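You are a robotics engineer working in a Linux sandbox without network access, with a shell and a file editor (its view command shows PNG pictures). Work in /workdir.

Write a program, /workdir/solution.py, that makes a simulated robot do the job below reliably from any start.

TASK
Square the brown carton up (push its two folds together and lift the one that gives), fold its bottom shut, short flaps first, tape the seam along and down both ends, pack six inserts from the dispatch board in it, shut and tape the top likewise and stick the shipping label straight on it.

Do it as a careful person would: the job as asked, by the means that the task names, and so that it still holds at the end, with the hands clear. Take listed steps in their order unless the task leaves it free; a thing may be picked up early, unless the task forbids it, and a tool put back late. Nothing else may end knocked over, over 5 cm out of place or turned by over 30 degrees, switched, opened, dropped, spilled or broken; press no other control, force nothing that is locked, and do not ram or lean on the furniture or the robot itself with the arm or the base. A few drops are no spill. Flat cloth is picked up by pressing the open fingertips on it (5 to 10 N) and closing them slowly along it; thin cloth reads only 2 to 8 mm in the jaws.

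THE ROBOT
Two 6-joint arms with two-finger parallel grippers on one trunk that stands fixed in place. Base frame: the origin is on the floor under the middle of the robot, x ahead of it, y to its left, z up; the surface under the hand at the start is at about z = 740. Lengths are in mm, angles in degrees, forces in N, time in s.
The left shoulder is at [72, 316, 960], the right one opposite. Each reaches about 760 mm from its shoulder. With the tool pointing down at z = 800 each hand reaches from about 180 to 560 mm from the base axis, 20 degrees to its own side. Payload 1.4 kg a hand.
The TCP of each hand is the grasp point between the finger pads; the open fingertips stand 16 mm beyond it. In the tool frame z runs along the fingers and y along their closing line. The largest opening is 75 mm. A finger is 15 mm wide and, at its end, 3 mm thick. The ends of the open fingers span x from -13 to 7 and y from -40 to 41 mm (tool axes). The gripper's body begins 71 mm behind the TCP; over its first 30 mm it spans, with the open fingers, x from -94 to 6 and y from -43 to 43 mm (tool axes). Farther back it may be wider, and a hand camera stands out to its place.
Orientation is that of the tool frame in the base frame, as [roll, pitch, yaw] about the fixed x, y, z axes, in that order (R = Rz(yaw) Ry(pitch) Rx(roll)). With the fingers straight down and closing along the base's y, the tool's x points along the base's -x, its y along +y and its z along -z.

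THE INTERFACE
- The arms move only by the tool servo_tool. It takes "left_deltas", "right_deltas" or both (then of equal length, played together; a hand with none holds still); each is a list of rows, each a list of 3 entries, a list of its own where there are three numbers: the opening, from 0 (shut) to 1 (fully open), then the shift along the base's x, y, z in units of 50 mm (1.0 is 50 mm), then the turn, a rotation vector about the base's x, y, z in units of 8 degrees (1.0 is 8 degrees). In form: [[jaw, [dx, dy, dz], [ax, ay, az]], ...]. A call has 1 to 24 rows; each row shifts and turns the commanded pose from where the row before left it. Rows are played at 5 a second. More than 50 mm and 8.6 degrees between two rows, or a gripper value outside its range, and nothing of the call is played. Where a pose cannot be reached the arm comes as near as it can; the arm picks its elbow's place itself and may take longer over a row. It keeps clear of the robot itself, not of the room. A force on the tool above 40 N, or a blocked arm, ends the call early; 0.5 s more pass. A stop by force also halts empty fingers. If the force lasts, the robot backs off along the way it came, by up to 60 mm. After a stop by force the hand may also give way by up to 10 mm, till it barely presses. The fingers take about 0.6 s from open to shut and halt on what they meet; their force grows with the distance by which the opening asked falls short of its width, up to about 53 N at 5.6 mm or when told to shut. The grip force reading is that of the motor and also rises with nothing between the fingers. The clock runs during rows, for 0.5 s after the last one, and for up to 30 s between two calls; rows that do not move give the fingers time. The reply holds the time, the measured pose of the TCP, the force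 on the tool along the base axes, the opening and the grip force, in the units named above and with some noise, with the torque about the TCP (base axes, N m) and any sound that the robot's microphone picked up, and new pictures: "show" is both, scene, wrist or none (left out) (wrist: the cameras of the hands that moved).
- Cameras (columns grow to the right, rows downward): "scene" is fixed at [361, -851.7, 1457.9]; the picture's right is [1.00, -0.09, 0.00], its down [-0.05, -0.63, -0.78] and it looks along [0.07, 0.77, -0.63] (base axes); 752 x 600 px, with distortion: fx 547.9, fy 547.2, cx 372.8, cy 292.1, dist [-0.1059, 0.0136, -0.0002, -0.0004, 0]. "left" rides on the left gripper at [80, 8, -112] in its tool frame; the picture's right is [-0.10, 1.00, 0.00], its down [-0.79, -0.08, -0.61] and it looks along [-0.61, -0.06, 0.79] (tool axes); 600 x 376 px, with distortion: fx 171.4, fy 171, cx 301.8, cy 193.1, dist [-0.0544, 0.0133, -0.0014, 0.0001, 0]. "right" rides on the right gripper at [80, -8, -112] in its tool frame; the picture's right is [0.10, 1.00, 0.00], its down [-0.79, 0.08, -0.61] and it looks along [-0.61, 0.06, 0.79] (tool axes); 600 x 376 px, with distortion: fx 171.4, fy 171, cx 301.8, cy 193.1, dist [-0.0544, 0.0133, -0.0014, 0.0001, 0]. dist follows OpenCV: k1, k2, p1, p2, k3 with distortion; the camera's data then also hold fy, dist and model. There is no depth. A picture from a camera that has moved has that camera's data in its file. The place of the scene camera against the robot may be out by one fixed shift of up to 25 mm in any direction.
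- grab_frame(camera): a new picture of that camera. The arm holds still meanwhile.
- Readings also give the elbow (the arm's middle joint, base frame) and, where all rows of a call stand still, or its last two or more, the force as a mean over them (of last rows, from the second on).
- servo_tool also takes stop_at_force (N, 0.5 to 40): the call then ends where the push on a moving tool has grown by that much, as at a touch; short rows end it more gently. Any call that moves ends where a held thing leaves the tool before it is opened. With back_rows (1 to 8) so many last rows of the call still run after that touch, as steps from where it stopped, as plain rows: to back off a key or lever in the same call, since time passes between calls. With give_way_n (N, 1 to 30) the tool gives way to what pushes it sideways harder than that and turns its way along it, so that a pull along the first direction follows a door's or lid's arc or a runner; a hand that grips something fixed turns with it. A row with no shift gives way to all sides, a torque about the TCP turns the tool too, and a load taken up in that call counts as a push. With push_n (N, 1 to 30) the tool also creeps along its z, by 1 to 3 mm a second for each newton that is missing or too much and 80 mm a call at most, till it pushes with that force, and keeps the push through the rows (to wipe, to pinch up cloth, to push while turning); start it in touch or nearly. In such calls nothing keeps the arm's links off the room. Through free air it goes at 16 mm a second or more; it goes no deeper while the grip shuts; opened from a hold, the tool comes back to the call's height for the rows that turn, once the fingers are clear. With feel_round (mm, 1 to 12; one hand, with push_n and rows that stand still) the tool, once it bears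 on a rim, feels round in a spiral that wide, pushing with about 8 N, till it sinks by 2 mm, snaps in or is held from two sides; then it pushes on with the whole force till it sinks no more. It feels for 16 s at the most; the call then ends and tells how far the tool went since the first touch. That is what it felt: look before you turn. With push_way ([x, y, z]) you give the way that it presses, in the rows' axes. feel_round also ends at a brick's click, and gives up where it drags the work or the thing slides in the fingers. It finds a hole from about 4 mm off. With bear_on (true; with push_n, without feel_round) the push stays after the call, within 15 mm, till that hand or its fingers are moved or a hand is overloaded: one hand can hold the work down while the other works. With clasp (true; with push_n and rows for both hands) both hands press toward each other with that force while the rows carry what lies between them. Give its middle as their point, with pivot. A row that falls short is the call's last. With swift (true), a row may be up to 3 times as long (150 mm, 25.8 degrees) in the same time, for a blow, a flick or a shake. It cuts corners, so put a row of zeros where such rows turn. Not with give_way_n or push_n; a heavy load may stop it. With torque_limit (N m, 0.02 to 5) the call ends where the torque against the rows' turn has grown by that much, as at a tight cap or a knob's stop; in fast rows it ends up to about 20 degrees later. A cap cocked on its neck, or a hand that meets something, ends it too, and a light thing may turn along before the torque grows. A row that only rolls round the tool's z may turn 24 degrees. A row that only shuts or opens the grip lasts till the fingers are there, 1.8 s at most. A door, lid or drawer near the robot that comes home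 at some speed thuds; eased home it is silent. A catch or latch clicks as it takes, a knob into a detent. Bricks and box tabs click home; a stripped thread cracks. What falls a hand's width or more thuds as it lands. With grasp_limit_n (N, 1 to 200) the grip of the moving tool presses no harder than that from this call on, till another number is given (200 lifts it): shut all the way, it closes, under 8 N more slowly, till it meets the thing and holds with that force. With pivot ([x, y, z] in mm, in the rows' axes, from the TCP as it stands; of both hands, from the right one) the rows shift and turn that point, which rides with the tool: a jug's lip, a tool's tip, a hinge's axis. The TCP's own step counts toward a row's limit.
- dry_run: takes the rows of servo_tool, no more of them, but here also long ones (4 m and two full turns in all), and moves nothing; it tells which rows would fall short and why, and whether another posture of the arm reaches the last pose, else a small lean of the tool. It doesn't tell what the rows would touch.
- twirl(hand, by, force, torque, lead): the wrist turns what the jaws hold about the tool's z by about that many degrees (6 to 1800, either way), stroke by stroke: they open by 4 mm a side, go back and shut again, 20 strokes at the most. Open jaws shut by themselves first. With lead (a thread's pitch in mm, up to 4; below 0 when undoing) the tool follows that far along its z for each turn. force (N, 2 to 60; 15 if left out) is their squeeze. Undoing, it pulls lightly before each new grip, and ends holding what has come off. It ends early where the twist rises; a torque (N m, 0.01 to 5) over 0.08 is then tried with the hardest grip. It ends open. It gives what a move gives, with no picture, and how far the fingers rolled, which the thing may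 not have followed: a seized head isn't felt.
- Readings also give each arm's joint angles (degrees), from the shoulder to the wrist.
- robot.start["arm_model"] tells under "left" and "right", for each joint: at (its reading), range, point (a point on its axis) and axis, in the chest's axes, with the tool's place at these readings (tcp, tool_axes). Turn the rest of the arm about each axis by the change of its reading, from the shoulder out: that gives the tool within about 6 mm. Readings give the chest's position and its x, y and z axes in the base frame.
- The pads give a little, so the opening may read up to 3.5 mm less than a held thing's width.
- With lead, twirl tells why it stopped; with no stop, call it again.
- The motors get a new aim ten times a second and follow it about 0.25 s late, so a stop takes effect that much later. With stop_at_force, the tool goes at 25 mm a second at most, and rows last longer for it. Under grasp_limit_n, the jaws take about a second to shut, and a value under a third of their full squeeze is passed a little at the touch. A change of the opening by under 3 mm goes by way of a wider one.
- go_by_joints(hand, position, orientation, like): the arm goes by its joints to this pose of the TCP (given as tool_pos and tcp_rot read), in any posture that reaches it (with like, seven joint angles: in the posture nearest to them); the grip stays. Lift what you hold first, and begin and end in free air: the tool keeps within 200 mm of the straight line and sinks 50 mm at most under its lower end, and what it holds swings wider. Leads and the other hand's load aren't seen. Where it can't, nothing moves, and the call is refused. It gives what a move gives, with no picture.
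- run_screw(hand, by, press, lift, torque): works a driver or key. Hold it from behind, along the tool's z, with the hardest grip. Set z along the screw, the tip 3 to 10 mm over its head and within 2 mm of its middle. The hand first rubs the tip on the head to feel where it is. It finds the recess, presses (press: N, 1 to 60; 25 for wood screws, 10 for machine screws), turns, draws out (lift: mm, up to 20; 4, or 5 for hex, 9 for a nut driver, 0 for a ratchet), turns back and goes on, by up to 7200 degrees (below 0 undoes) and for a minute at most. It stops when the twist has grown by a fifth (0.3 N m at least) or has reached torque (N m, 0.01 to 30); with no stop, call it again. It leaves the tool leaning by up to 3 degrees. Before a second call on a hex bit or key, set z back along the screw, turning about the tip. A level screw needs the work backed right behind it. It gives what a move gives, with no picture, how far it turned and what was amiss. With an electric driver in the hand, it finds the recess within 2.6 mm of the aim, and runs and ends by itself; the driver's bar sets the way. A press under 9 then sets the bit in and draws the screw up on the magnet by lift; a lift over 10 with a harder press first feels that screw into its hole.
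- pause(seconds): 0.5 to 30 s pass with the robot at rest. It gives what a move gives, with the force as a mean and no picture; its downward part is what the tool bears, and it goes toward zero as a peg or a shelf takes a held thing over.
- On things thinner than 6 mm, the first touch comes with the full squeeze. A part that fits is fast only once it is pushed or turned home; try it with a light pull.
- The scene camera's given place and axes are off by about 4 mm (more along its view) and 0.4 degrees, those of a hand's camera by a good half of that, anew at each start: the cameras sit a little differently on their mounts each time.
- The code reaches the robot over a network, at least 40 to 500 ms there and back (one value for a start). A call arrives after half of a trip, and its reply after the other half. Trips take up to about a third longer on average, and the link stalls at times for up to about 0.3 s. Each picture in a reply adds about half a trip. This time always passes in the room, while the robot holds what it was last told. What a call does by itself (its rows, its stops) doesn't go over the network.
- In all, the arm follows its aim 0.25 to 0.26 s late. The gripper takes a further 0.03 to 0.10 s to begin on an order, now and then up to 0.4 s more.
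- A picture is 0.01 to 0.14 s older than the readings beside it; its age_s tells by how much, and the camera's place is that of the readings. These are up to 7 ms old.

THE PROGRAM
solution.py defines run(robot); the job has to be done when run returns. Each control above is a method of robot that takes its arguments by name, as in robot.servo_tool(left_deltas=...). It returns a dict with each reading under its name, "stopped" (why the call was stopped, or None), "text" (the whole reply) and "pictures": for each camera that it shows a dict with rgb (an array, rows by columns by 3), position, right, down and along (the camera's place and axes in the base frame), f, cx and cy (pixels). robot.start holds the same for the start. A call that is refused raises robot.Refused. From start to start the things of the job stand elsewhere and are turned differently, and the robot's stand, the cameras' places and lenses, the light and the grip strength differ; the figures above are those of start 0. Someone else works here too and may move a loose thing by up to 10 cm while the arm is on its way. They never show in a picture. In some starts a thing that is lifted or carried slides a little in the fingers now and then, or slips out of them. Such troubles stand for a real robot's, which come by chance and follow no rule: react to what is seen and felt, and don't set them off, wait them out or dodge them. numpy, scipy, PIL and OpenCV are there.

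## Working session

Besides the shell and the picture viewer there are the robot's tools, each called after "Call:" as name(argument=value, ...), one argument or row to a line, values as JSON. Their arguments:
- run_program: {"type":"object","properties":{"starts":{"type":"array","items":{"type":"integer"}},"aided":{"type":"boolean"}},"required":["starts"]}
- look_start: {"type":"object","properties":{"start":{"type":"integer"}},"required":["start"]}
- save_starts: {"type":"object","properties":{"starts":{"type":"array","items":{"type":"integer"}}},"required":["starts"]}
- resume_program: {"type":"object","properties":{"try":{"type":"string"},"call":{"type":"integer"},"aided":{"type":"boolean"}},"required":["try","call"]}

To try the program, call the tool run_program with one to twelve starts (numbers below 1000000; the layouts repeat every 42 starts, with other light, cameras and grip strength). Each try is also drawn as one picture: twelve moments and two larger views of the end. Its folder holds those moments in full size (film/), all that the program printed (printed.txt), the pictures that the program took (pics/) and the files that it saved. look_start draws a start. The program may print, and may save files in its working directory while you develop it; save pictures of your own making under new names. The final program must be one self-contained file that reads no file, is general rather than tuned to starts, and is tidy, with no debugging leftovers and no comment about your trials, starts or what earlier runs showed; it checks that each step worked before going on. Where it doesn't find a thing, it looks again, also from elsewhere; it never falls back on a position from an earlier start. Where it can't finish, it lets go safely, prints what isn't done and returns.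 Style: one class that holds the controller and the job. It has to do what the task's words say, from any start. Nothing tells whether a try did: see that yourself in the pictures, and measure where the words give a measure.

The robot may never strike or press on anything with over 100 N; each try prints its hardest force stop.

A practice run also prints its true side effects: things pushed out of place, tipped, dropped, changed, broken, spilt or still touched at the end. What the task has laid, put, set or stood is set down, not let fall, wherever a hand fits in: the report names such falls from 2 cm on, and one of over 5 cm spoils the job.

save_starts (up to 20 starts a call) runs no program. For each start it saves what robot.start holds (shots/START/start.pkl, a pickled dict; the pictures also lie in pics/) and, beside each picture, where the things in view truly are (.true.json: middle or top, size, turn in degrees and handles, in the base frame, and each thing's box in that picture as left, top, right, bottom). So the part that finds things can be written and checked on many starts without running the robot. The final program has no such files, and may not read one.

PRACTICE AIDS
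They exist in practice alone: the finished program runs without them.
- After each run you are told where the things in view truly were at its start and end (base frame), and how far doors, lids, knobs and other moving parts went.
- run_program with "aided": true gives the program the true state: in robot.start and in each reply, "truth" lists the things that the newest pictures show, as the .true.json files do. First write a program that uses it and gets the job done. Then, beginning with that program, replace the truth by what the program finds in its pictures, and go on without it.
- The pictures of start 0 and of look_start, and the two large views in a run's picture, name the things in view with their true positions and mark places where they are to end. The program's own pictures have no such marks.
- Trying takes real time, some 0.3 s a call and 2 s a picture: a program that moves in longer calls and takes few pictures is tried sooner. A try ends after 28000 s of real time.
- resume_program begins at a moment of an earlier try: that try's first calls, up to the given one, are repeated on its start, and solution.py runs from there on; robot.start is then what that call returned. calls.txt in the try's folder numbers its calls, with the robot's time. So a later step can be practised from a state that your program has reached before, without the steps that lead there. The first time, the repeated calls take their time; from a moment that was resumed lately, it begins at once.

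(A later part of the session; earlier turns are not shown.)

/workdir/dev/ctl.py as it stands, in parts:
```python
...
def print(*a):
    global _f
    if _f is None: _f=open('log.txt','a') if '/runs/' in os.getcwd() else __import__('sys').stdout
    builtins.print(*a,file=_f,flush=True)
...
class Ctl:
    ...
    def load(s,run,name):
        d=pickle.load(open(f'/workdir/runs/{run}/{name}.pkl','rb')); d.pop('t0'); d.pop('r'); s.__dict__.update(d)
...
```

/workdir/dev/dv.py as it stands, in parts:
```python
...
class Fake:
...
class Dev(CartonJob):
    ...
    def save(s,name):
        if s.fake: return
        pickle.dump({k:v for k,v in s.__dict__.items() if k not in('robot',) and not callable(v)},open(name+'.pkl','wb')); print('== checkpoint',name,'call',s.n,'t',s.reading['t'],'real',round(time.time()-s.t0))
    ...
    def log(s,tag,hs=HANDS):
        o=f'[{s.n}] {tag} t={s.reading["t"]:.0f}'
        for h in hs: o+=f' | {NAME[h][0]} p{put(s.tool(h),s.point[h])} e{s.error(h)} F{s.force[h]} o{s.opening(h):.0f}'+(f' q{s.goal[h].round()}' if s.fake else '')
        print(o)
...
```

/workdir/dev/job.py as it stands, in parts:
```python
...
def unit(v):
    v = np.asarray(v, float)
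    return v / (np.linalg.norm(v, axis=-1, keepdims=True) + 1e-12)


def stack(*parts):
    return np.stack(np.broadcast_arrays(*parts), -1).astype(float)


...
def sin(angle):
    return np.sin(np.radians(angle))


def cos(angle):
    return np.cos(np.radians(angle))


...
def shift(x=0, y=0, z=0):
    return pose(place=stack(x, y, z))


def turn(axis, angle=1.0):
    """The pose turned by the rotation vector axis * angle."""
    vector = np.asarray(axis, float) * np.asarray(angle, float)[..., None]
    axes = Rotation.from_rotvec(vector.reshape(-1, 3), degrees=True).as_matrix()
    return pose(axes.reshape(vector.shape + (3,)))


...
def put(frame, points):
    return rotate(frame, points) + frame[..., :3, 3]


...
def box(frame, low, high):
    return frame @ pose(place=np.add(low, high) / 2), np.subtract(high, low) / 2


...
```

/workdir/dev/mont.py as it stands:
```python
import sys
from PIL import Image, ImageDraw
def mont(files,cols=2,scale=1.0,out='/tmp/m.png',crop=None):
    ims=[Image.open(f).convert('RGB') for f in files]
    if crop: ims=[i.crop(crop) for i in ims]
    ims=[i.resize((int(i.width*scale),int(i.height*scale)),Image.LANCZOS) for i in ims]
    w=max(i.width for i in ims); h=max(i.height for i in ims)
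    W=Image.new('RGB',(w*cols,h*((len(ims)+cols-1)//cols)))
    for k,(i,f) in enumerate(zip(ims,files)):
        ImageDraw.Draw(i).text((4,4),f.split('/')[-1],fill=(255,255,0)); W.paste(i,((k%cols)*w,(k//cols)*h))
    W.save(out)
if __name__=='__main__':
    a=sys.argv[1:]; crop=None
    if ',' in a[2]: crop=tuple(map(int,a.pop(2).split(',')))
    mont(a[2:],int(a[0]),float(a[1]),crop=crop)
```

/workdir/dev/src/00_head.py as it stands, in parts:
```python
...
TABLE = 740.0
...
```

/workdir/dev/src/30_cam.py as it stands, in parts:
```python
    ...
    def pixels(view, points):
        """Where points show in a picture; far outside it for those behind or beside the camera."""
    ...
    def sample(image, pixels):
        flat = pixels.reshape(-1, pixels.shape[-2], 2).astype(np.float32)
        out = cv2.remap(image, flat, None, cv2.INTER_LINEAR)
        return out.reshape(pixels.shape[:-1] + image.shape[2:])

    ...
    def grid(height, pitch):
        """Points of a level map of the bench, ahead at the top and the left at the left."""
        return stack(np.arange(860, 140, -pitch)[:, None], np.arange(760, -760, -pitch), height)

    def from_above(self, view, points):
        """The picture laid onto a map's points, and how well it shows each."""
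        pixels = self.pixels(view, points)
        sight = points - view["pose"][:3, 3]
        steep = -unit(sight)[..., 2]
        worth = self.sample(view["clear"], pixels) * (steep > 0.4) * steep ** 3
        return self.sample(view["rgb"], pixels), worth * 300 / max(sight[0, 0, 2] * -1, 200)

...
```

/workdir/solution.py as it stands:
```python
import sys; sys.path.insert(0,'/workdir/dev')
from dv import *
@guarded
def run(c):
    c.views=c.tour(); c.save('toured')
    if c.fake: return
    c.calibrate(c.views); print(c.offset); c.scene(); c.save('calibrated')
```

```bash
cd /workdir && grep -n "def side" -A8 dev/ctl.py; grep -n "def track" -A28 dev/ctl.py; grep -n "def gun(" -A8 dev/ctl.py;  grep -n "def grasp" -A3 dev/ctl.py; grep -n "def guntruth" -A6 dev/ctl.py; grep -n "def carton" -A10 dev/ctl.py; echo '#### 031'; cat runs/031_start0/solution.py; python3 -c "
import pickle
V=pickle.load(open('dev/survey6.pk','rb'))
T={}
for v in V:
    for t in v['truth']: T[t['name']]=t
for k,t in T.items():
    if 'carton' in k or 'leaf' in k: print(t)
print(T.keys())
"
```

```text
143:def side(h,beta,pitch,yaw=0):
144-    """hand leaning outward by beta, camera outermost, its neutral direction pitch below the horizontal"""
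145-    s=SG[h]; b=np.radians(beta); u=rot(Y,pitch)@X
146-    return rot(Z,yaw)@frame(np.cos(b)*u-s*np.sin(b)*Y,x=s*Y)
147-def both(f): return dict(left=f('left'),right=f('right'))
148-class Fake:
149-    """stands in for the robot, to check reach offline"""
150-    def __init__(s,run=None,name=None):
151-        import pickle
156:def track(c,plan,ts,F0={},gain=0.7,cap=9,step=14,tag='',watch=None,pt=TIP,**k):
157-    """plan(h,t)->(pose, 3x3 axes of the force frame); the force needed is learnt on the way"""
158-    hs=k.pop('hands',H); F={h:A(F0.get(h,[0,0,0]),float) for h in hs}
159-    for t in ts:
160-        want={h:plan(h,t) for h in hs}
161-        ok=c.go(**{h:bias(h,M,[(pt,B@F[h])]) for h,(M,B) in want.items()},step=step,**k)
162-        o=f'{tag} {t}'
163-        for h,(M,B) in want.items():
164-            e=ap(M,pt)-ap(c.pose(h),pt)
165-            if isinstance(c.robot,Fake): e*=0
166-            J=jac(h,ik(h,M)[0],pt); C=J@np.diag(1/KP)@J.T*1000
167-            F[h]+=gain*B.T@np.linalg.solve(C+np.eye(3),e)
168-            F[h]*=min(1,cap/max(1e-6,np.linalg.norm(F[h])))
169-            o+=f' | {h[0]} err{B.T@e} F{F[h]} read{B.T@c.force(h)}'
170-        print(o)
171-        if watch: watch(t)
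172-        if not ok: break
173-    return F
174-ROLLER=A([141,-50,0.])
175-def gun(p,d,th):
176-    d=unit(d); t=np.radians(th); gx=-np.cos(t)*d-np.sin(t)*Z
177-    R=frame(np.cross(Z,d),x=gx); return T(R,A(p,float)-R@ROLLER)
178-def grasp(g,rev,x=-58): return T(rot(Y,-g)@DOWN@rot(Z,180*rev),[x,-18.5,-4])
179-def carton(c):
180-    """frame of the standing carton from the truth: x along the seam"""
181-    c.snap('scene'); t=c.truth
182-    l,r=A(t['brown carton left wall']['centre']),A(t['brown carton right wall']['centre'])
183-    return T(frame(Z,x=l-r),[*((l+r)/2)[:2],0])
184-def settle(c,h,M,loads=[],n=2,**k):
175:def gun(p,d,th):
176-    d=unit(d); t=np.radians(th); gx=-np.cos(t)*d-np.sin(t)*Z
177-    R=frame(np.cross(Z,d),x=gx); return T(R,A(p,float)-R@ROLLER)
178-def grasp(g,rev,x=-58): return T(rot(Y,-g)@DOWN@rot(Z,180*rev),[x,-18.5,-4])
179-def carton(c):
180-    """frame of the standing carton from the truth: x along the seam"""
181-    c.snap('scene'); t=c.truth
182-    l,r=A(t['brown carton left wall']['centre']),A(t['brown carton right wall']['centre'])
183-    return T(frame(Z,x=l-r),[*((l+r)/2)[:2],0])
178:def grasp(g,rev,x=-58): return T(rot(Y,-g)@DOWN@rot(Z,180*rev),[x,-18.5,-4])
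179-def carton(c):
180-    """frame of the standing carton from the truth: x along the seam"""
181-    c.snap('scene'); t=c.truth
198:def guntruth(c):
199-    t=c.truth['blue tape gun']; return t['centre'],t['handles'][0],t['yaw'],t['tilt']
200-def gunpose(g):
201-    """true gun frame from the truth record (roll about the handle from the tilt, sign unknown: left out)"""
202-    c=A(g['centre']); v=A(g['handles'][0])-c
203-    return c,v
204-def trueroller(C,g):
179:def carton(c):
180-    """frame of the standing carton from the truth: x along the seam"""
181-    c.snap('scene'); t=c.truth
182-    l,r=A(t['brown carton left wall']['centre']),A(t['brown carton right wall']['centre'])
183-    return T(frame(Z,x=l-r),[*((l+r)/2)[:2],0])
184-def settle(c,h,M,loads=[],n=2,**k):
185-    off=np.eye(4)
186-    B=bias(h,M,loads) if loads else M
187-    c.go(**{h:B},hold=1,**k)
188-    for i in range(n):
189-        P=c.pose(h); d,a=gap(P,M)
--
193:def carton(c):
194-    if isinstance(c.robot,Fake): return T(rot(Z,156),[437,-55,0])
195-    c.snap('scene'); t=c.truth['brown carton inside']
196-    a=t['yaw']%180; a+=180*(a<60)
197-    return T(rot(Z,a),[*t['top'][:2],0])
198-def guntruth(c):
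199-    t=c.truth['blue tape gun']; return t['centre'],t['handles'][0],t['yaw'],t['tilt']
200-def gunpose(g):
201-    """true gun frame from the truth record (roll about the handle from the tilt, sign unknown: left out)"""
202-    c=A(g['centre']); v=A(g['handles'][0])-c
203-    return c,v
#### 031
import sys; sys.path.insert(0,'/workdir/dev')
from ctl import *
def run(robot):
    c=Ctl(robot); fake=isinstance(robot,Fake); c.load('030_start0','corner')
    C=T(rot(Z,155),[433,-58,0]); K=T(p=[0,-18.5,0]); V=K@T(rot(X,3))@inv(K)@grasp(10,1)@T(rot(Z,5)); d=C[:3,0]
    RP=ap(inv(V),ROLLER); W=[(ap(inv(V),[20,0,0]),Z*4)]
    def hold(s,z,y=35,e=56,w=3): return C@tip(rot(Z,w)@frame([0,np.cos(np.radians(e)),-np.sin(np.radians(e))],x=Z),[s,y,z],EDGE)
    off=np.zeros(3)
    def mv(s,z,al,F=(0,0),free=(0,1,0),g=.7,look=True,**k):
        M=gun(ap(C,A([s,0,z])+off),d,al)@V
        c.go(right=bias('right',M,W+[(RP,d*F[0]+Z*F[1])]),step=20,turn=6,hold=1,**k); r=c.r
        if fake: return print(s,z,al,ik('right',M)[0],round(margin('right',M)))
        if not look: return
        C2=carton(c); t=c.truth; g_=t['blue tape gun']; p,a=trueroller(C2,g_)
        print((s,z,al),'true',p,round(a),'off',off,'F',C[:3,:3].T@A(r['right_ft_force']),r['stopped'] or '',[l[:60] for l in r['text'].split('\n') if 'heard' in l or 'reach' in l],g_['tilt'],ap(inv(C),C2[:3,3])[:2])
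        off[:]+=np.clip(g*A(free)*(A([s,-1,z])-p),-8,8)
    off[:]=[0,-10,0]
    mv(100,941,50,(0,-8)); mv(75,941,50,(0,-10)); mv(100,941,50,(1,-10)); mv(115,941,50,(1,-10)); c.keep('c','scene')
    mv(120,960,48,look=False); mv(160,955,45,look=False); mv(160,905,45,free=(1,1,1)); mv(155,900,45,free=(1,1,1))
    mv(134.5,900,45,(-5,0),(0,1,1)); mv(134.5,890,45,(-7,-1),(0,1,1)); mv(134.5,875,45,(-7,-1),(0,1,1))
    c.keep('d','scene')
    mv(134.5,900,35,(-7,0),(0,1,1)); mv(134.5,880,27,(-7,0),(0,1,1)); mv(134.5,900,17,(-7,0),(0,1,1))
    c.keep('e','scene')
    mv(160,890,40,(0,0),(0,0,0)); mv(190,950,50,(0,0),(0,0,0)); mv(190,1000,60,(0,0),(0,0,0)); c.keep('f','scene','left')
{'name': 'brown carton inside', 'top': [384.0, 30.0, 828.0], 'size': [228.0, 158.0], 'yaw': -92.0}
{'name': 'brown carton left bottom flap', 'centre': [340.0, 67.0, 749.0], 'handles': [[304.0, 40.0, 750.0]], 'moves': 'turns', 'axis': [-0.03, -1.0, 0.03], 'pivot': [383.0, 66.0, 749.0], 'now': 0.0, 'shut_open': [90.0, 0.0]}
{'name': 'brown carton left wall', 'centre': [430.0, 64.0, 749.0], 'moves': 'turns', 'axis': [-1.0, 0.03, 0.0], 'pivot': [427.0, -21.0, 750.0], 'now': 2.0, 'shut_open': [90.0, 0.0]}
{'name': 'brown carton front bottom flap', 'centre': [335.0, 32.0, 742.0], 'handles': [[301.0, 72.0, 742.0]], 'moves': 'turns', 'axis': [0.03, 1.0, 0.0], 'pivot': [378.0, 31.0, 742.0], 'now': 0.0, 'shut_open': [90.0, 0.0]}
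{'name': 'brown carton left top flap', 'centre': [520.0, 62.0, 749.0], 'handles': [[554.0, 61.0, 749.0]], 'moves': 'turns', 'axis': [0.03, 1.0, -0.03], 'pivot': [477.0, 63.0, 749.0], 'now': 0.0, 'shut_open': [90.0, 0.0]}
{'name': 'brown carton right bottom flap', 'centre': [333.0, -173.0, 745.0], 'handles': [[299.0, -145.0, 744.0]], 'moves': 'turns', 'axis': [0.03, 1.0, -0.03], 'pivot': [376.0, -175.0, 745.0], 'now': -0.0, 'shut_open': [90.0, 0.0]}
{'name': 'brown carton', 'centre': [429.0, 29.0, 742.0], 'size': [240.0, 101.0, 4.0], 'yaw': -92.0, 'tilt': 0, 'foot_top_z': [740.0, 743.0]}
{'name': 'brown carton back bottom flap', 'centre': [330.0, -138.0, 752.0], 'handles': [[294.0, -176.0, 752.0]], 'moves': 'turns', 'axis': [-0.03, -1.0, 0.0], 'pivot': [373.0, -139.0, 752.0], 'now': 0.0, 'shut_open': [90.0, 0.0]}
{'name': 'brown carton back wall', 'centre': [424.0, -141.0, 752.0], 'moves': 'turns', 'axis': [-1.0, 0.03, 0.0], 'pivot': [421.0, -261.0, 750.0], 'now': 178.0, 'shut_open': [90.0, 0.0]}
{'name': 'brown carton right wall', 'centre': [423.0, -176.0, 745.0], 'moves': 'turns', 'axis': [-1.0, 0.03, 0.0], 'pivot': [425.0, -91.0, 743.0], 'now': 2.0, 'shut_open': [90.0, 0.0]}
{'name': 'brown carton back top flap', 'centre': [518.0, -143.0, 752.0], 'handles': [[553.0, -144.0, 752.0]], 'moves': 'turns', 'axis': [0.03, 1.0, 0.0], 'pivot': [475.0, -142.0, 752.0], 'now': 0.0, 'shut_open': [90.0, 0.0]}
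{'name': 'brown carton right top flap', 'centre': [513.0, -178.0, 745.0], 'handles': [[548.0, -179.0, 745.0]], 'moves': 'turns', 'axis': [-0.03, -1.0, 0.03], 'pivot': [470.0, -177.0, 745.0], 'now': -0.0, 'shut_open': [90.0, 0.0]}
{'name': 'brown carton front top flap', 'centre': [523.0, 27.0, 742.0], 'handles': [[557.0, 26.0, 742.0]], 'moves': 'turns', 'axis': [-0.03, -1.0, 0.0], 'pivot': [479.0, 28.0, 742.0], 'now': 0.0, 'shut_open': [90.0, 0.0]}
dict_keys(['insert', 'brown carton inside', 'shipping label', 'dispatch board', 'taping board', 'blue tape gun', 'label feeder', 'brown carton left bottom flap', 'brown carton left wall', 'brown carton front bottom flap', 'brown carton left top flap', 'brown carton right bottom flap', 'brown carton', 'brown carton back bottom flap', 'brown carton back wall', 'brown carton right wall', 'brown carton back top flap', 'brown carton right top flap', 'brown carton front top flap'])
```

```bash
cd /workdir && cat > dev/t_mos.py <<'E'
from dv import *
from PIL import Image
c=Dev(Fake(0))
out=[]
for n in map(int,sys.argv[2:]):
    V=pickle.load(open(f'/workdir/dev/survey{n}.pk','rb'))
    P=c.grid(float(sys.argv[1]),1.6); t=time.time()
    I=[];W=[]
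    for v in V:
        i,w=c.from_above(v,P); I.append(i);W.append(w)
    I=np.array(I,np.float32);W=np.array(W)**3
    M=(I*W[...,None]).sum(0)/(W.sum(0)[...,None]+1e-9)
    out.append(M.astype(np.uint8)); print(time.time()-t)
Image.fromarray(np.vstack(out)).save('/tmp/m.png')
E
cd dev && python3 t_mos.py 750 6 1 3
```

```text
1.8613667488098145
1.2200710773468018
1.4072344303131104
```

View /tmp/m.png

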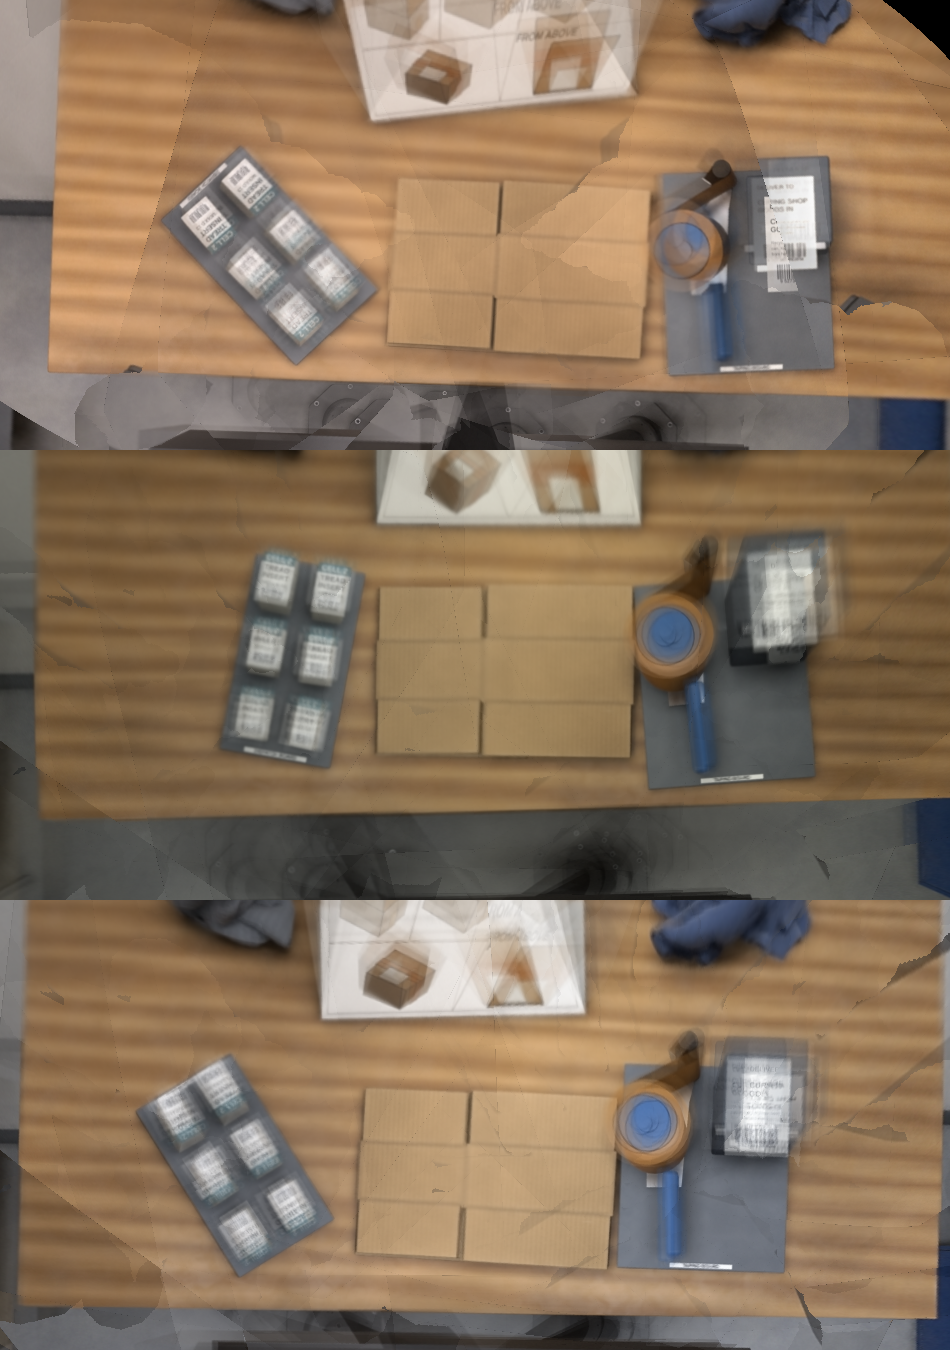

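```bash
cd /workdir && python3 dev/mont.py 2 1.0 runs/007_start0/r160_left.png runs/019_start0/a_left.png runs/021_start0/b_left.png runs/022_start0/d_right.png runs/022_start0/d_left.png runs/031_start0/f_left.png
```

```text
Traceback (most recent call last):
  File "/workdir/dev/mont.py", line 15, in <module>
    mont(a[2:],int(a[0]),float(a[1]),crop=crop)
    ~~~~^^^^^^^^^^^^^^^^^^^^^^^^^^^^^^^^^^^^^^^
  File "/workdir/dev/mont.py", line 4, in mont
    ims=[Image.open(f).convert('RGB') for f in files]
         ~~~~~~~~~~^^^
FileNotFoundError: [Errno 2] No such file or directory: 'runs/021_start0/b_left.png'
```

View /tmp/m.png

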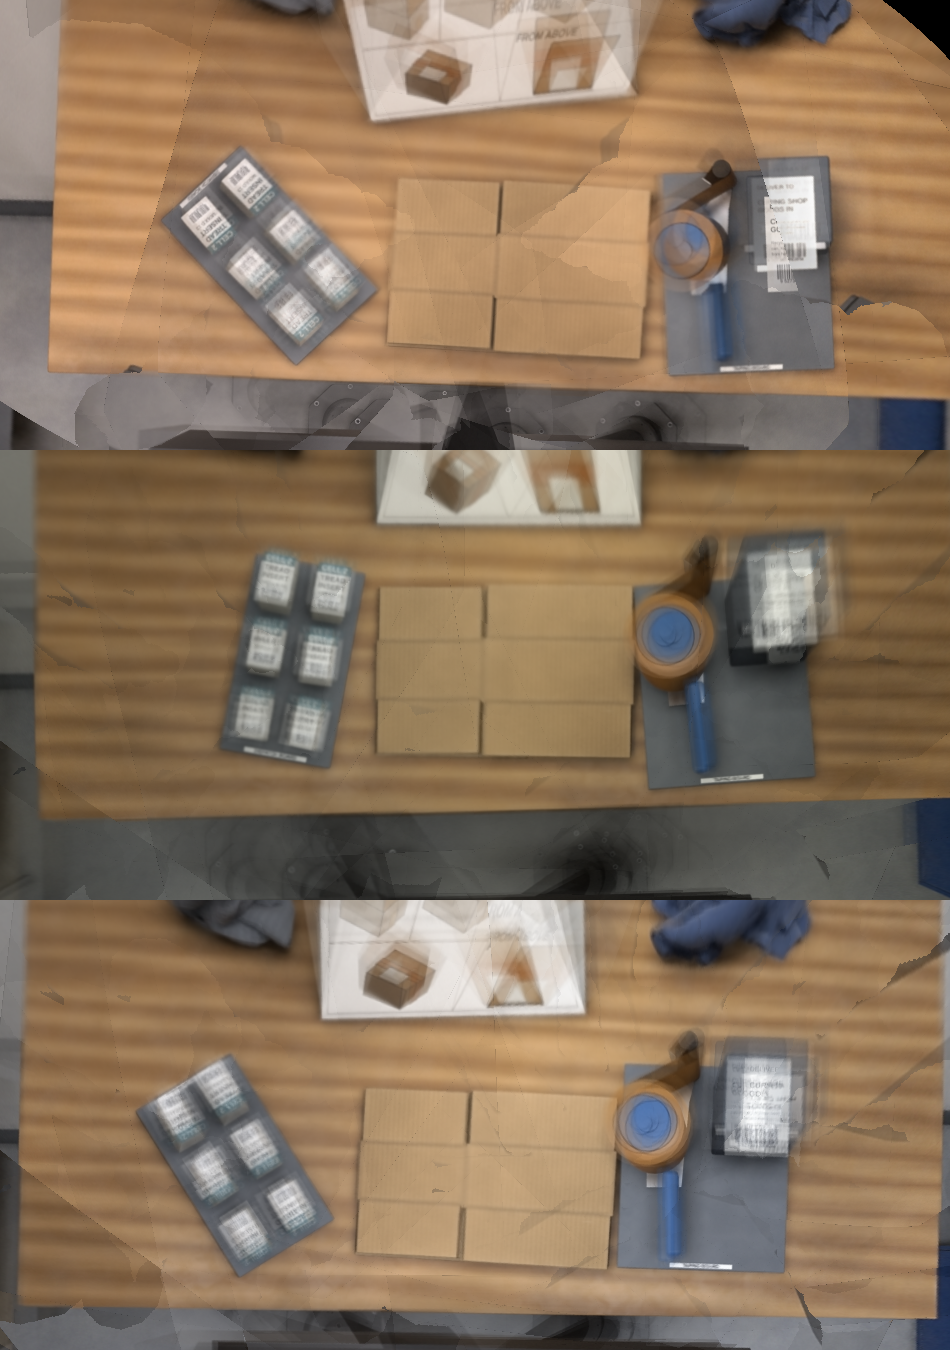

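```bash
cd /workdir && python3 dev/mont.py 2 1.0 runs/007_start0/r160_left.png runs/019_start0/a_left.png runs/022_start0/b_left.png runs/022_start0/d_right.png runs/022_start0/d_left.png runs/031_start0/f_left.png && echo ok
```

```text
ok
```

View /tmp/m.png

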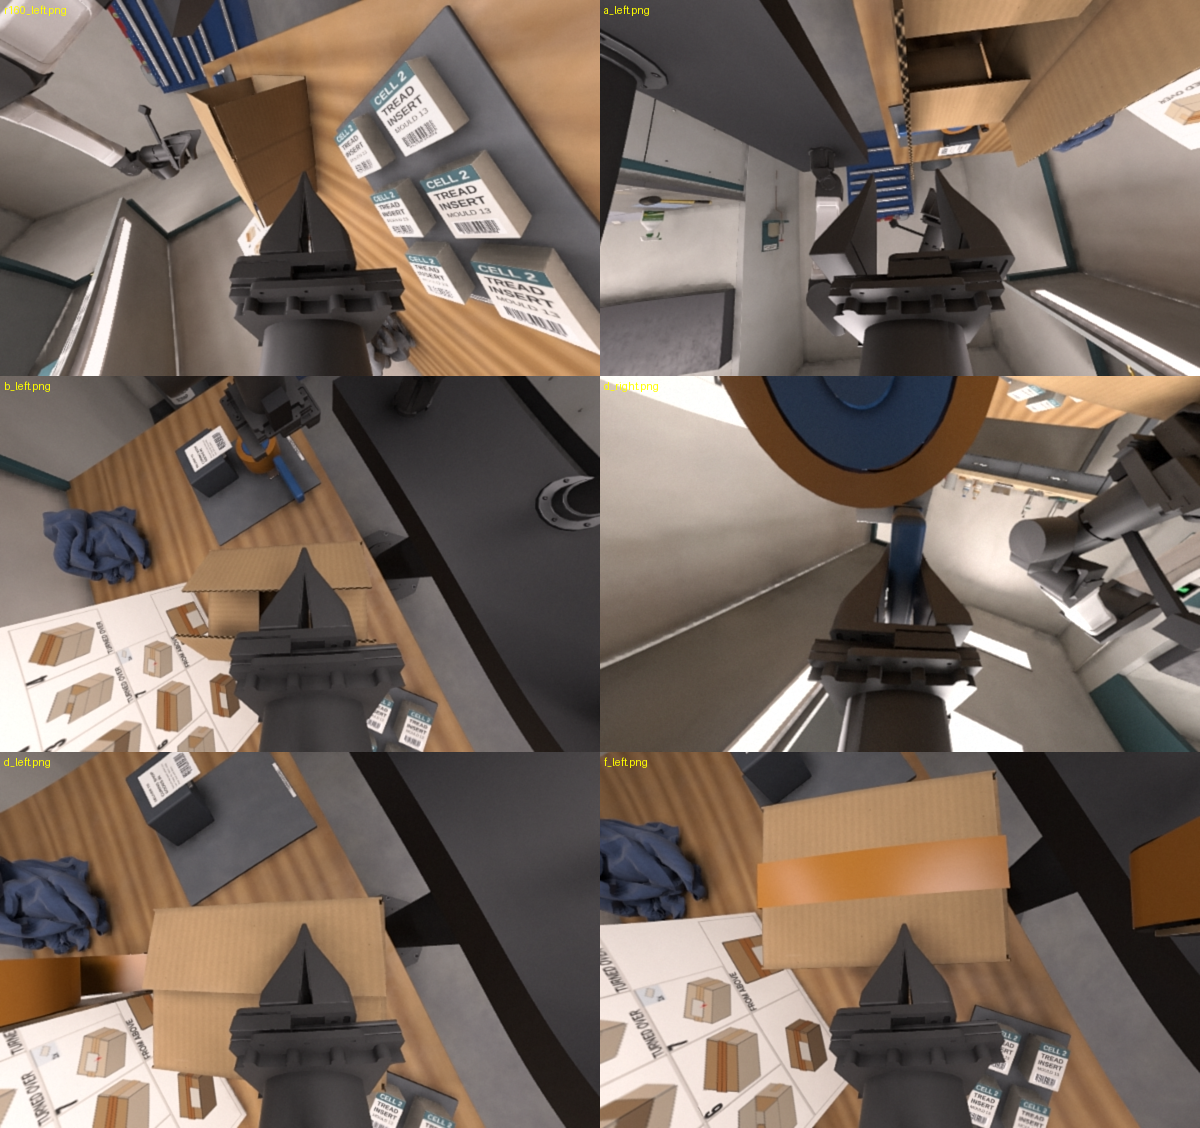

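```bash
cd /workdir && cat > dev/src/15_shapes.py <<'E'


# The things of the job, each as a list of boxes. Values start with x, y and yaw, and may come in rows.

def level(values, height=0.0):
    values = np.asarray(values, float)
    return shift(values[..., 0], values[..., 1], height) @ turn(Z, values[..., 2])


def block(length, width, low, high):
    return lambda values: [box(level(values), (-length / 2, -width / 2, low), (length / 2, width / 2, high))]


def gun_parts(frame):
    """Handle, roll, hub and roller."""
    return [box(frame, (-153.5, -29.5, -16), (-33, -7.5, 16)), box(frame, (-19, -47, -24), (91, 63, 24)),
            box(frame, (-2, -30, 24), (74, 46, 25)), box(frame, (128.5, -62.5, -25), (153.5, -37.5, 25))]


def gun_shape(values):
    return gun_parts(level(values, GUN_HEIGHT))


def carton_frame(values, posture):
    """The carton's middle, with x along its long walls and z toward the end that is worked on."""
    tip, rise, side = POSTURES[posture]
    return level(values, TABLE + rise + side * sin(np.asarray(values)[..., 3])) @ turn(tip)


def carton_parts(values, posture):
    """Walls, flaps of the worked end and flaps of the other end, each in the order +y, +x, -y, -x.

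    The values go on with the angle between the walls and the eight flaps' angles.
    """
    values = np.asarray(values, float)
    frame, skew = carton_frame(values, posture), values[..., 3]
    long_wall = shift(85 * cos(skew), 85 * sin(skew) + 2)
    short_wall = shift(120) @ turn(Z, skew - 180) @ shift(0, 2)
    walls = [(frame @ turn(Z, about) @ wall, half) for about in (0, 180)
             for wall, half in ((long_wall, np.array([120, 1.8, 51])), (short_wall, np.array([85, 1.8, 47])))]
    flaps = [box(wall @ turn(Y, 180 * end) @ shift(z=half[2]) @ turn(X, values[..., 4 + 4 * end + i]),
                 (FLAP_NOTCH[i % 2] - half[0], -1.8, 0), (half[0] - FLAP_NOTCH[i % 2], 1.8, FLAP))
             for end in (0, 1) for i, (wall, half) in enumerate(walls)]
    return walls + flaps


def outline(half):
    """Short strokes along a box's edges, as their two ends. A square box stands for a drum."""
    if half[0] == half[1]:
        angles = np.arange(0, 360, 400 / half[0])[:, None] + np.degrees([[[0]], [[1 / half[0]]]])
        return stack(half[0] * cos(angles), half[0] * sin(angles), [-half[2], half[2]]).reshape(2, -1, 3)
    strokes = []
    for axis, a, b in itertools.product(range(3), (-1, 1), (-1, 1)):
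        along = np.linspace(-half[axis], half[axis], 2 + int(half[axis] / 5))[1:-1] + [[0], [1]]
        strokes.append(np.roll(stack(along, a * half[axis - 2], b * half[axis - 1]), axis, -1))
    return np.concatenate(strokes, 1)


def hidden(points, eye, parts):
    """Which points lie behind any of these boxes."""
    out = np.zeros(len(points), bool)
    for frame, half in parts:
        half = np.maximum(half * ([0.8, 0.8, 1] if half[0] == half[1] else 1) - 0.7, 0.01)
        start = (points - frame[:3, 3]) @ frame[:3, :3]
        way = (eye - points) @ frame[:3, :3] + 1e-9
        a, b = (-half - start) / way, (half - start) / way
        out |= np.minimum(a, b).max(1).clip(0) < np.maximum(a, b).min(1).clip(None, 1)
    return out
E
cat >> dev/src/00_head.py <<'E'
GUN_HEIGHT = 777.0
FLAP, FLAP_NOTCH = 86.0, (1.0, 3.0)
# How the carton can rest: its turn from standing, and its middle's height with square and sheared walls.
POSTURES = {"lying": (-90 * X, 3.7, 85), "on flaps": (0 * X, 137, 0), "on end": (90 * Y, 3.7, 120),
            "upright": (0 * X, 53, 0)}
E
cat > dev/src/40_fit.py <<'E'

    # ---------------------------------------------------------------- finding things

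    def edges(self, view, blur):
        """The picture's edges as vectors of twice their direction, spread over so many pixels."""
        if "edges" not in view:
            image = np.log(cv2.GaussianBlur(view["rgb"].astype(np.float32), (0, 0), 0.8) + 15)
            image = np.dstack([image.mean(-1), 1.5 * (image[..., 0] - image[..., 2])])
            slope = (cv2.Scharr(image, -1, 1, 0) + 1j * cv2.Scharr(image, -1, 0, 1)) / 32
            doubled = (slope ** 2).sum(-1)
            power, across = abs(doubled), np.angle(doubled) / 2
            at, step = stack(*np.indices(power.shape)[::-1]), stack(np.cos(across), np.sin(across))
            ridge = power >= np.maximum(self.sample(power, at + step), self.sample(power, at - step))
            doubled *= -1.0 * ridge * view["clear"] / (power + 0.025 ** 2)
            view["edges"] = stack(doubled.real, doubled.imag).astype(np.float32)
        spread = cv2.GaussianBlur(view["edges"], (0, 0), blur) * (2.5 * blur)
        return spread / np.maximum(1, np.hypot(spread[..., :1], spread[..., 1:]))

    def fit(self, shape, views, guess, spread, hiding=()):
        """The values, within their spread from the guess, that lay a shape best onto the pictures' edges.

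        Also gives the share of its edges that are found there.
        """
        guess, spread = np.array(guess, float), np.array(spread, float)
        wires = [outline(half) for _, half in shape(guess)]

        def strokes(values, end=0):
            return np.concatenate([wire[end] @ np.swapaxes(frame[..., :3, :3], -1, -2) + frame[..., None, :3, 3]
                                   for (frame, _), wire in zip(shape(values), wires)], -2).astype(np.float32)

        def rate(rows, maps, most, middle):
            here, ahead, parts = strokes(middle), strokes(middle, 1), [*shape(middle), *hiding]
            scores, total, shown = np.zeros(len(rows)), 0, []
            for view in views:
                at = self.pixels(view, here)
                seen = np.flatnonzero((self.sample(view["clear"], at) > 0) & ~hidden(here, view["pose"][:3, 3], parts))
                shown.append(self.random.permutation(seen)[:most])
            for first in range(0, len(rows), 500):
                points, onward = strokes(rows[first:first + 500]), strokes(rows[first:first + 500], 1)
                for view, edges, seen in zip(views, maps, shown):
                    if len(seen):
                        at = self.pixels(view, points[:, seen])
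                        x, y = np.moveaxis(self.pixels(view, onward[:, seen]) - at, -1, 0)
                        found = self.sample(edges, at)
                        match = (found[..., 0] * (x * x - y * y) + found[..., 1] * 2 * x * y) / (x * x + y * y + 0.02)
                        scores[first:first + 500] += match.clip(0).sum(1)
            return scores / (20 + sum(map(len, shown)))

        moves = np.linalg.norm(strokes(guess + np.eye(len(guess))) - strokes(guess), axis=-1)
        grain = np.minimum(1.5 / np.percentile(moves, 95, axis=1).clip(0.01), spread)
        count = int(np.clip(np.prod(np.maximum(spread / (4 * grain + 1e-9), 1)) * 2, 300, 30000))
        rows = guess + spread * self.random.uniform(-1, 1, (count, len(guess)))
        rows[0] = best = guess
        for blur in (6, 4, 2.6, 1.7, 1.2):
            maps = [self.edges(view, blur) for view in views]
            for _ in range(3):
                scores = rate(rows, maps, 60 if len(rows) > 300 else 250, best)
                elite = rows[np.argsort(-scores)[:int(8 * blur)]]
                best = elite[0]
                noise = self.random.normal(0, 0.4 * blur * grain, (200, len(guess)))
                rows = np.vstack([elite, elite[self.random.integers(len(elite), size=200)]
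                                  + noise * (self.random.random(noise.shape) < 3 / np.count_nonzero(spread))])
                rows = rows.clip(guess - spread, guess + spread)
        best = elite.mean(0)
        return best, rate(best[None], maps, None, best)[0]
E
cat > dev/vis.py <<'E'
from dv import *
from PIL import Image
def overlay(c,v,parts,scale=2,col=(0,255,0),im=None,hiding=()):
    if im is None: im=cv2.resize(v['rgb'],None,fx=scale,fy=scale,interpolation=cv2.INTER_CUBIC)
    for f,h in parts:
        P=put(f,outline(h)[0])
        if not len(P): continue
        ok=~hidden(P,v['pose'][:3,3],[*parts,*hiding]); px=c.pixels(v,P)
        ok&=c.sample(v['clear'],px)>0
        for p in px[ok]: cv2.circle(im,tuple(np.round(((p+.5)*scale-.5)*16).astype(int)),12,col,-1,cv2.LINE_AA,4)
    return im
def crop(c,v,parts,scale=3,m=15,size=None,**k):
    im=overlay(c,v,parts,scale,**k); P=np.vstack([put(f,outline(h)[0]) for f,h in parts]); px=c.pixels(v,P)
    lo=np.clip(px.min(0)-m,0,[590,366]).astype(int)*scale; hi=np.clip(px.max(0)+m,10,[600,376]).astype(int)*scale
    im=im[lo[1]:hi[1],lo[0]:hi[0]]
    if size: f=size/max(im.shape[:2]); im=cv2.resize(im,None,fx=f,fy=f,interpolation=cv2.INTER_AREA)
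    return im
def sheet(ims,cols=2,out='/tmp/m.png'):
    w=max(i.shape[1] for i in ims); rows=[]
    for k in range(0,len(ims),cols):
        h=max(i.shape[0] for i in ims[k:k+cols]); R=np.zeros((h,w*cols,3),np.uint8)
        for j,i in enumerate(ims[k:k+cols]): R[:i.shape[0],j*w:j*w+i.shape[1]]=i
        rows.append(R)
    Image.fromarray(np.vstack(rows)).save(out)
def truths(V):
    T={}; I={}
    for v in V:
        for t in v['truth'] or []:
            T[t['name']]=t
            if t['name']=='insert': I[tuple(t['centre'])]=t
    return T,list(I.values())
def facing(c,V,p,n):
    p=np.array(p,float)
    def w(v):
        ring=p+stack(70*cos(np.arange(0,360,45)),70*sin(np.arange(0,360,45)),0)
        d=p-v['pose'][:3,3]
        return c.sample(v['clear'],c.pixels(v,ring)).mean()*-unit(d)[2]/np.linalg.norm(d)
    return sorted(V,key=w)[::-1][:n]
E
cat > dev/t_fit.py <<'E'
from vis import *
c=Dev(Fake(0))
V=pickle.load(open('/workdir/dev/survey6.pk','rb')); T,I=truths(V)
ims=[]
t=T['brown carton']; ps=t['yaw']+180; cen=np.array(t['centre'][:2])-85*np.array([cos(ps),sin(ps)])
val=np.r_[cen,ps,2.2,np.zeros(8)]
for v in facing(c,V,[*cen,750],2): ims.append(crop(c,v,carton_parts(val,'lying'),size=640))
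t=T['blue tape gun']; val=[*t['centre'][:2],t['yaw']]
for v in facing(c,V,t['centre'],4): ims.append(crop(c,v,gun_shape(val),scale=4,size=640))
sheet(ims)
E
bash dev/build; cd dev; python3 t_fit.py
```

```text
(no output)
```

View /tmp/m.png

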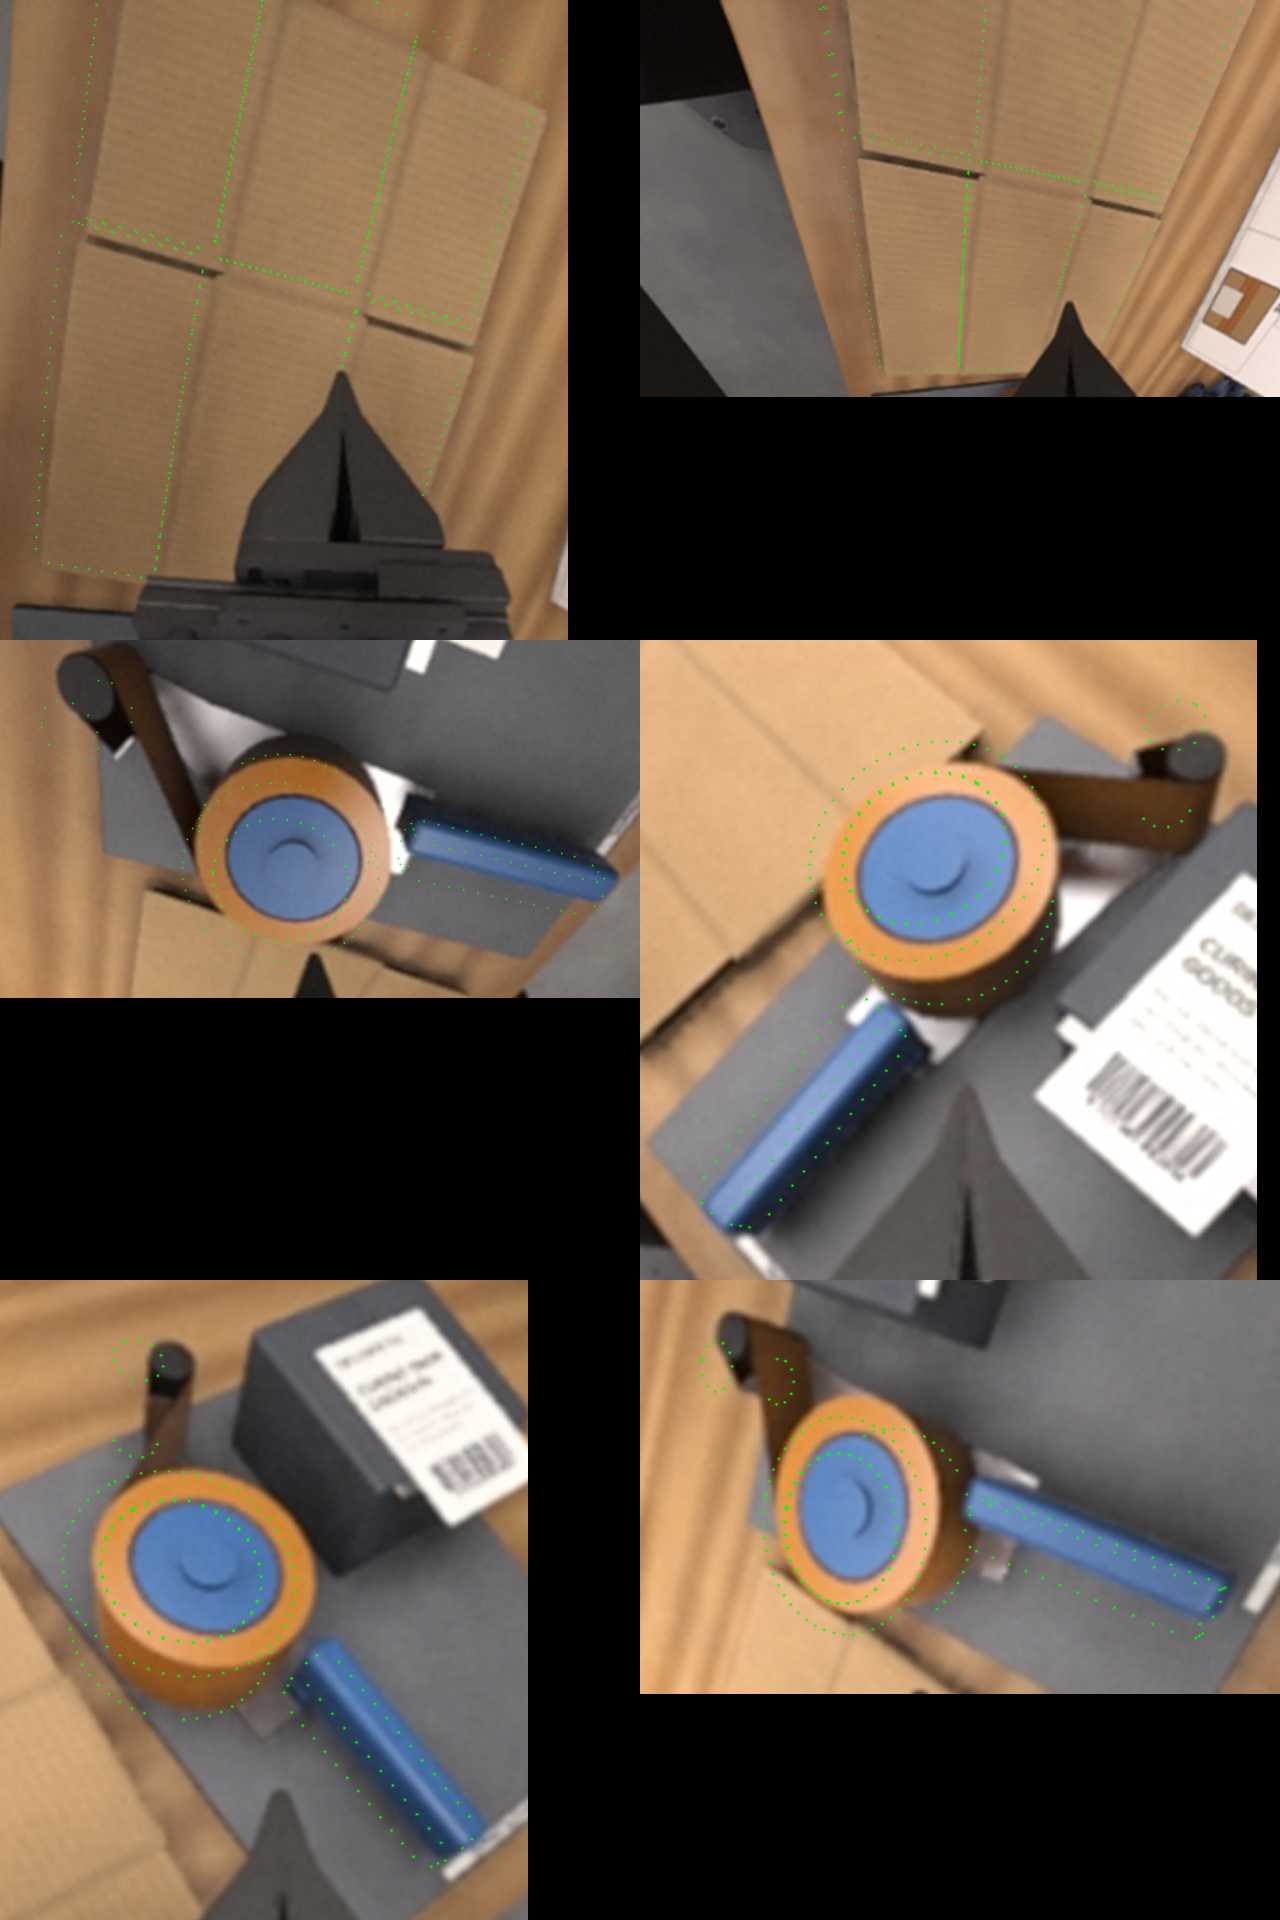

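```bash
cd /workdir && cat > dev/t_fit.py <<'E'
from vis import *
c=Dev(Fake(0))
for n in map(int,sys.argv[1:]):
    V=pickle.load(open(f'/workdir/dev/survey{n}.pk','rb')); T,I=truths(V); print('survey',n)
    t=T['brown carton']; ps=t['yaw']+180; cen=np.array(t['centre'][:2])-85*np.array([cos(ps),sin(ps)])
    jobs=[('carton',lambda v:carton_parts(v,'lying'),np.r_[cen,ps,2.2,np.zeros(8)])]
    for k,sh in (('blue tape gun',gun_shape),('dispatch board',block(180,320,740,748)),('taping board',block(270,330,740,748)),('shipping label',block(76,114,822.5,823))):
        t=T[k]; jobs.append((k,sh,np.array([*t['centre'][:2],t['yaw']])))
    for t in I[:2]: jobs.append(('insert',block(48,72,748,782),np.array([*t['centre'][:2],t['yaw']])))
    for k,sh,val in jobs:
        t0=time.time(); sp=np.zeros(len(val)); sp[:3]=25,25,6
        b,s=c.fit(sh,facing(c,V,[*val[:2],770],6),val,sp); print(f'  {k:15}',val[:3],(b-val)[:3],round(s,2),round(time.time()-t0,1))
E
cd dev; python3 t_fit.py 6 0 1 2
```

```text
survey 6
  carton          [426.  -55.9  88. ] [  8.7 -14.6  -1.4] 0.44 1.0
  blue tape gun   [ 433. -353.    6.] [ -3.5 -12.2  -1.9] 0.56 0.6
  dispatch board  [434. 345. 135.] [ 20.1 -13.8  -1.9] 0.59 0.4
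  taping board    [ 435. -423.  -86.] [ -4.3 -13.3  -1.8] 0.45 0.3
  shipping label  [ 485. -489.  -86.] [ -9.2 -14.   -1.8] 0.71 0.2
  insert          [388. 241. 134.] [ 16.7 -11.8  -2.3] 0.66 0.2
  insert          [330. 299. 136.] [ 18.7 -10.1  -2. ] 0.64 0.2
survey 0
  carton          [426.  -55.9  88. ] [  8.  -12.9  -1.7] 0.53 1.0
  blue tape gun   [ 433. -353.    6.] [ -2.  -12.4  -1.7] 0.61 0.5
  dispatch board  [434. 345. 135.] [ 21.  -13.7  -1.8] 0.69 0.4
  taping board    [ 435. -423.  -86.] [ -4.9 -13.5  -1.8] 0.52 0.3
  shipping label  [ 485. -489.  -86.] [ -8.3 -13.8  -1.6] 0.73 0.2
  insert          [388. 241. 134.] [ 17.4 -12.   -2.4] 0.58 0.2
  insert          [330. 299. 136.] [ 19.4 -10.   -2. ] 0.62 0.2
survey 1
  carton          [508.  -57.9  88. ] [0.1 9.8 1.1] 0.56 1.0
  blue tape gun   [ 483. -339.    5.] [ 9.4 11.1  1.4] 0.62 0.5
  dispatch board  [ 533.  281. -102.] [-7.8 11.7  1.5] 0.7 0.4
  taping board    [ 483. -408.  -87.] [10.8  9.7  1.5] 0.53 0.4
  shipping label  [ 532. -476.  -87.] [10.3 10.9  1.3] 0.71 0.2
  insert          [ 629.  220. -101.] [-8.  13.   1.5] 0.58 0.2
  insert          [ 445.  341. -101.] [-9.9  9.9  1.8] 0.56 0.2
survey 2
  carton          [ 336.5 -159.    89. ] [-7.   2.8  1.1] 0.48 1.0
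  blue tape gun   [ 404. -443.    1.] [4.6 5.4 1.7] 0.64 0.5
  dispatch board  [463. 243.  23.] [-16.8   5.7   1.5] 0.7 0.4
  taping board    [ 399. -511.  -91.] [2.8 3.  1.2] 0.54 0.3
  shipping label  [ 443. -582.  -91.] [6.3 4.1 1.1] 0.7 0.2
  insert          [539. 170.  21.] [-14.    6.7   1.5] 0.58 0.2
  insert          [464. 137.  24.] [-13.5   5.4   1.1] 0.54 0.2
```

```bash
cd /workdir && cat > dev/t_leaf.py <<'E'
from vis import *
c=Dev(Fake(0))
V=pickle.load(open(f'/workdir/dev/survey3.pk','rb'))
W=sorted(V,key=lambda v:-c.sample(v['clear'],c.pixels(v,np.array([[700,-200,750],[700,200,750],[800,-200,950],[800,200,950.],[800,0,900]]))).sum())[:8]
def leaf(w,l,t,z): return lambda v:[box(level(v,z)@turn(Y,-t),(0,-w/2,-1),(l,w/2,1))]
best=[]
for t in (40,45,50,55,60,65):
    b,s=c.fit(leaf(420,297,t,742),W,[670,40,0],[40,40,5]); print(t,b,s); best.append((s,t,b))
s,t,b=max(best)
sheet([overlay(c,v,leaf(420,297,t,742)(b),1) for v in W[:4]])
E
cd dev; python3 t_leaf.py
```

```text
40 [661.8  37.8  -4.1] 0.35532096732991675
45 [661.8  39.1  -3.8] 0.3649106783445235
50 [661.4  40.4  -3.6] 0.3874971307333035
55 [678.5  36.6   1.3] 0.3935953258659916
60 [680.8  37.2   1.6] 0.6461925391831221
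65 [679.9  39.2   1.7] 0.41614837856176834/workdir/dev/t_leaf.py:4: RuntimeWarning: overflow encountered in scalar negative
  W=sorted(V,key=lambda v:-c.sample(v['clear'],c.pixels(v,np.array([[700,-200,750],[700,200,750],[800,-200,950],[800,200,950.],[800,0,900]]))).sum())[:8]
```

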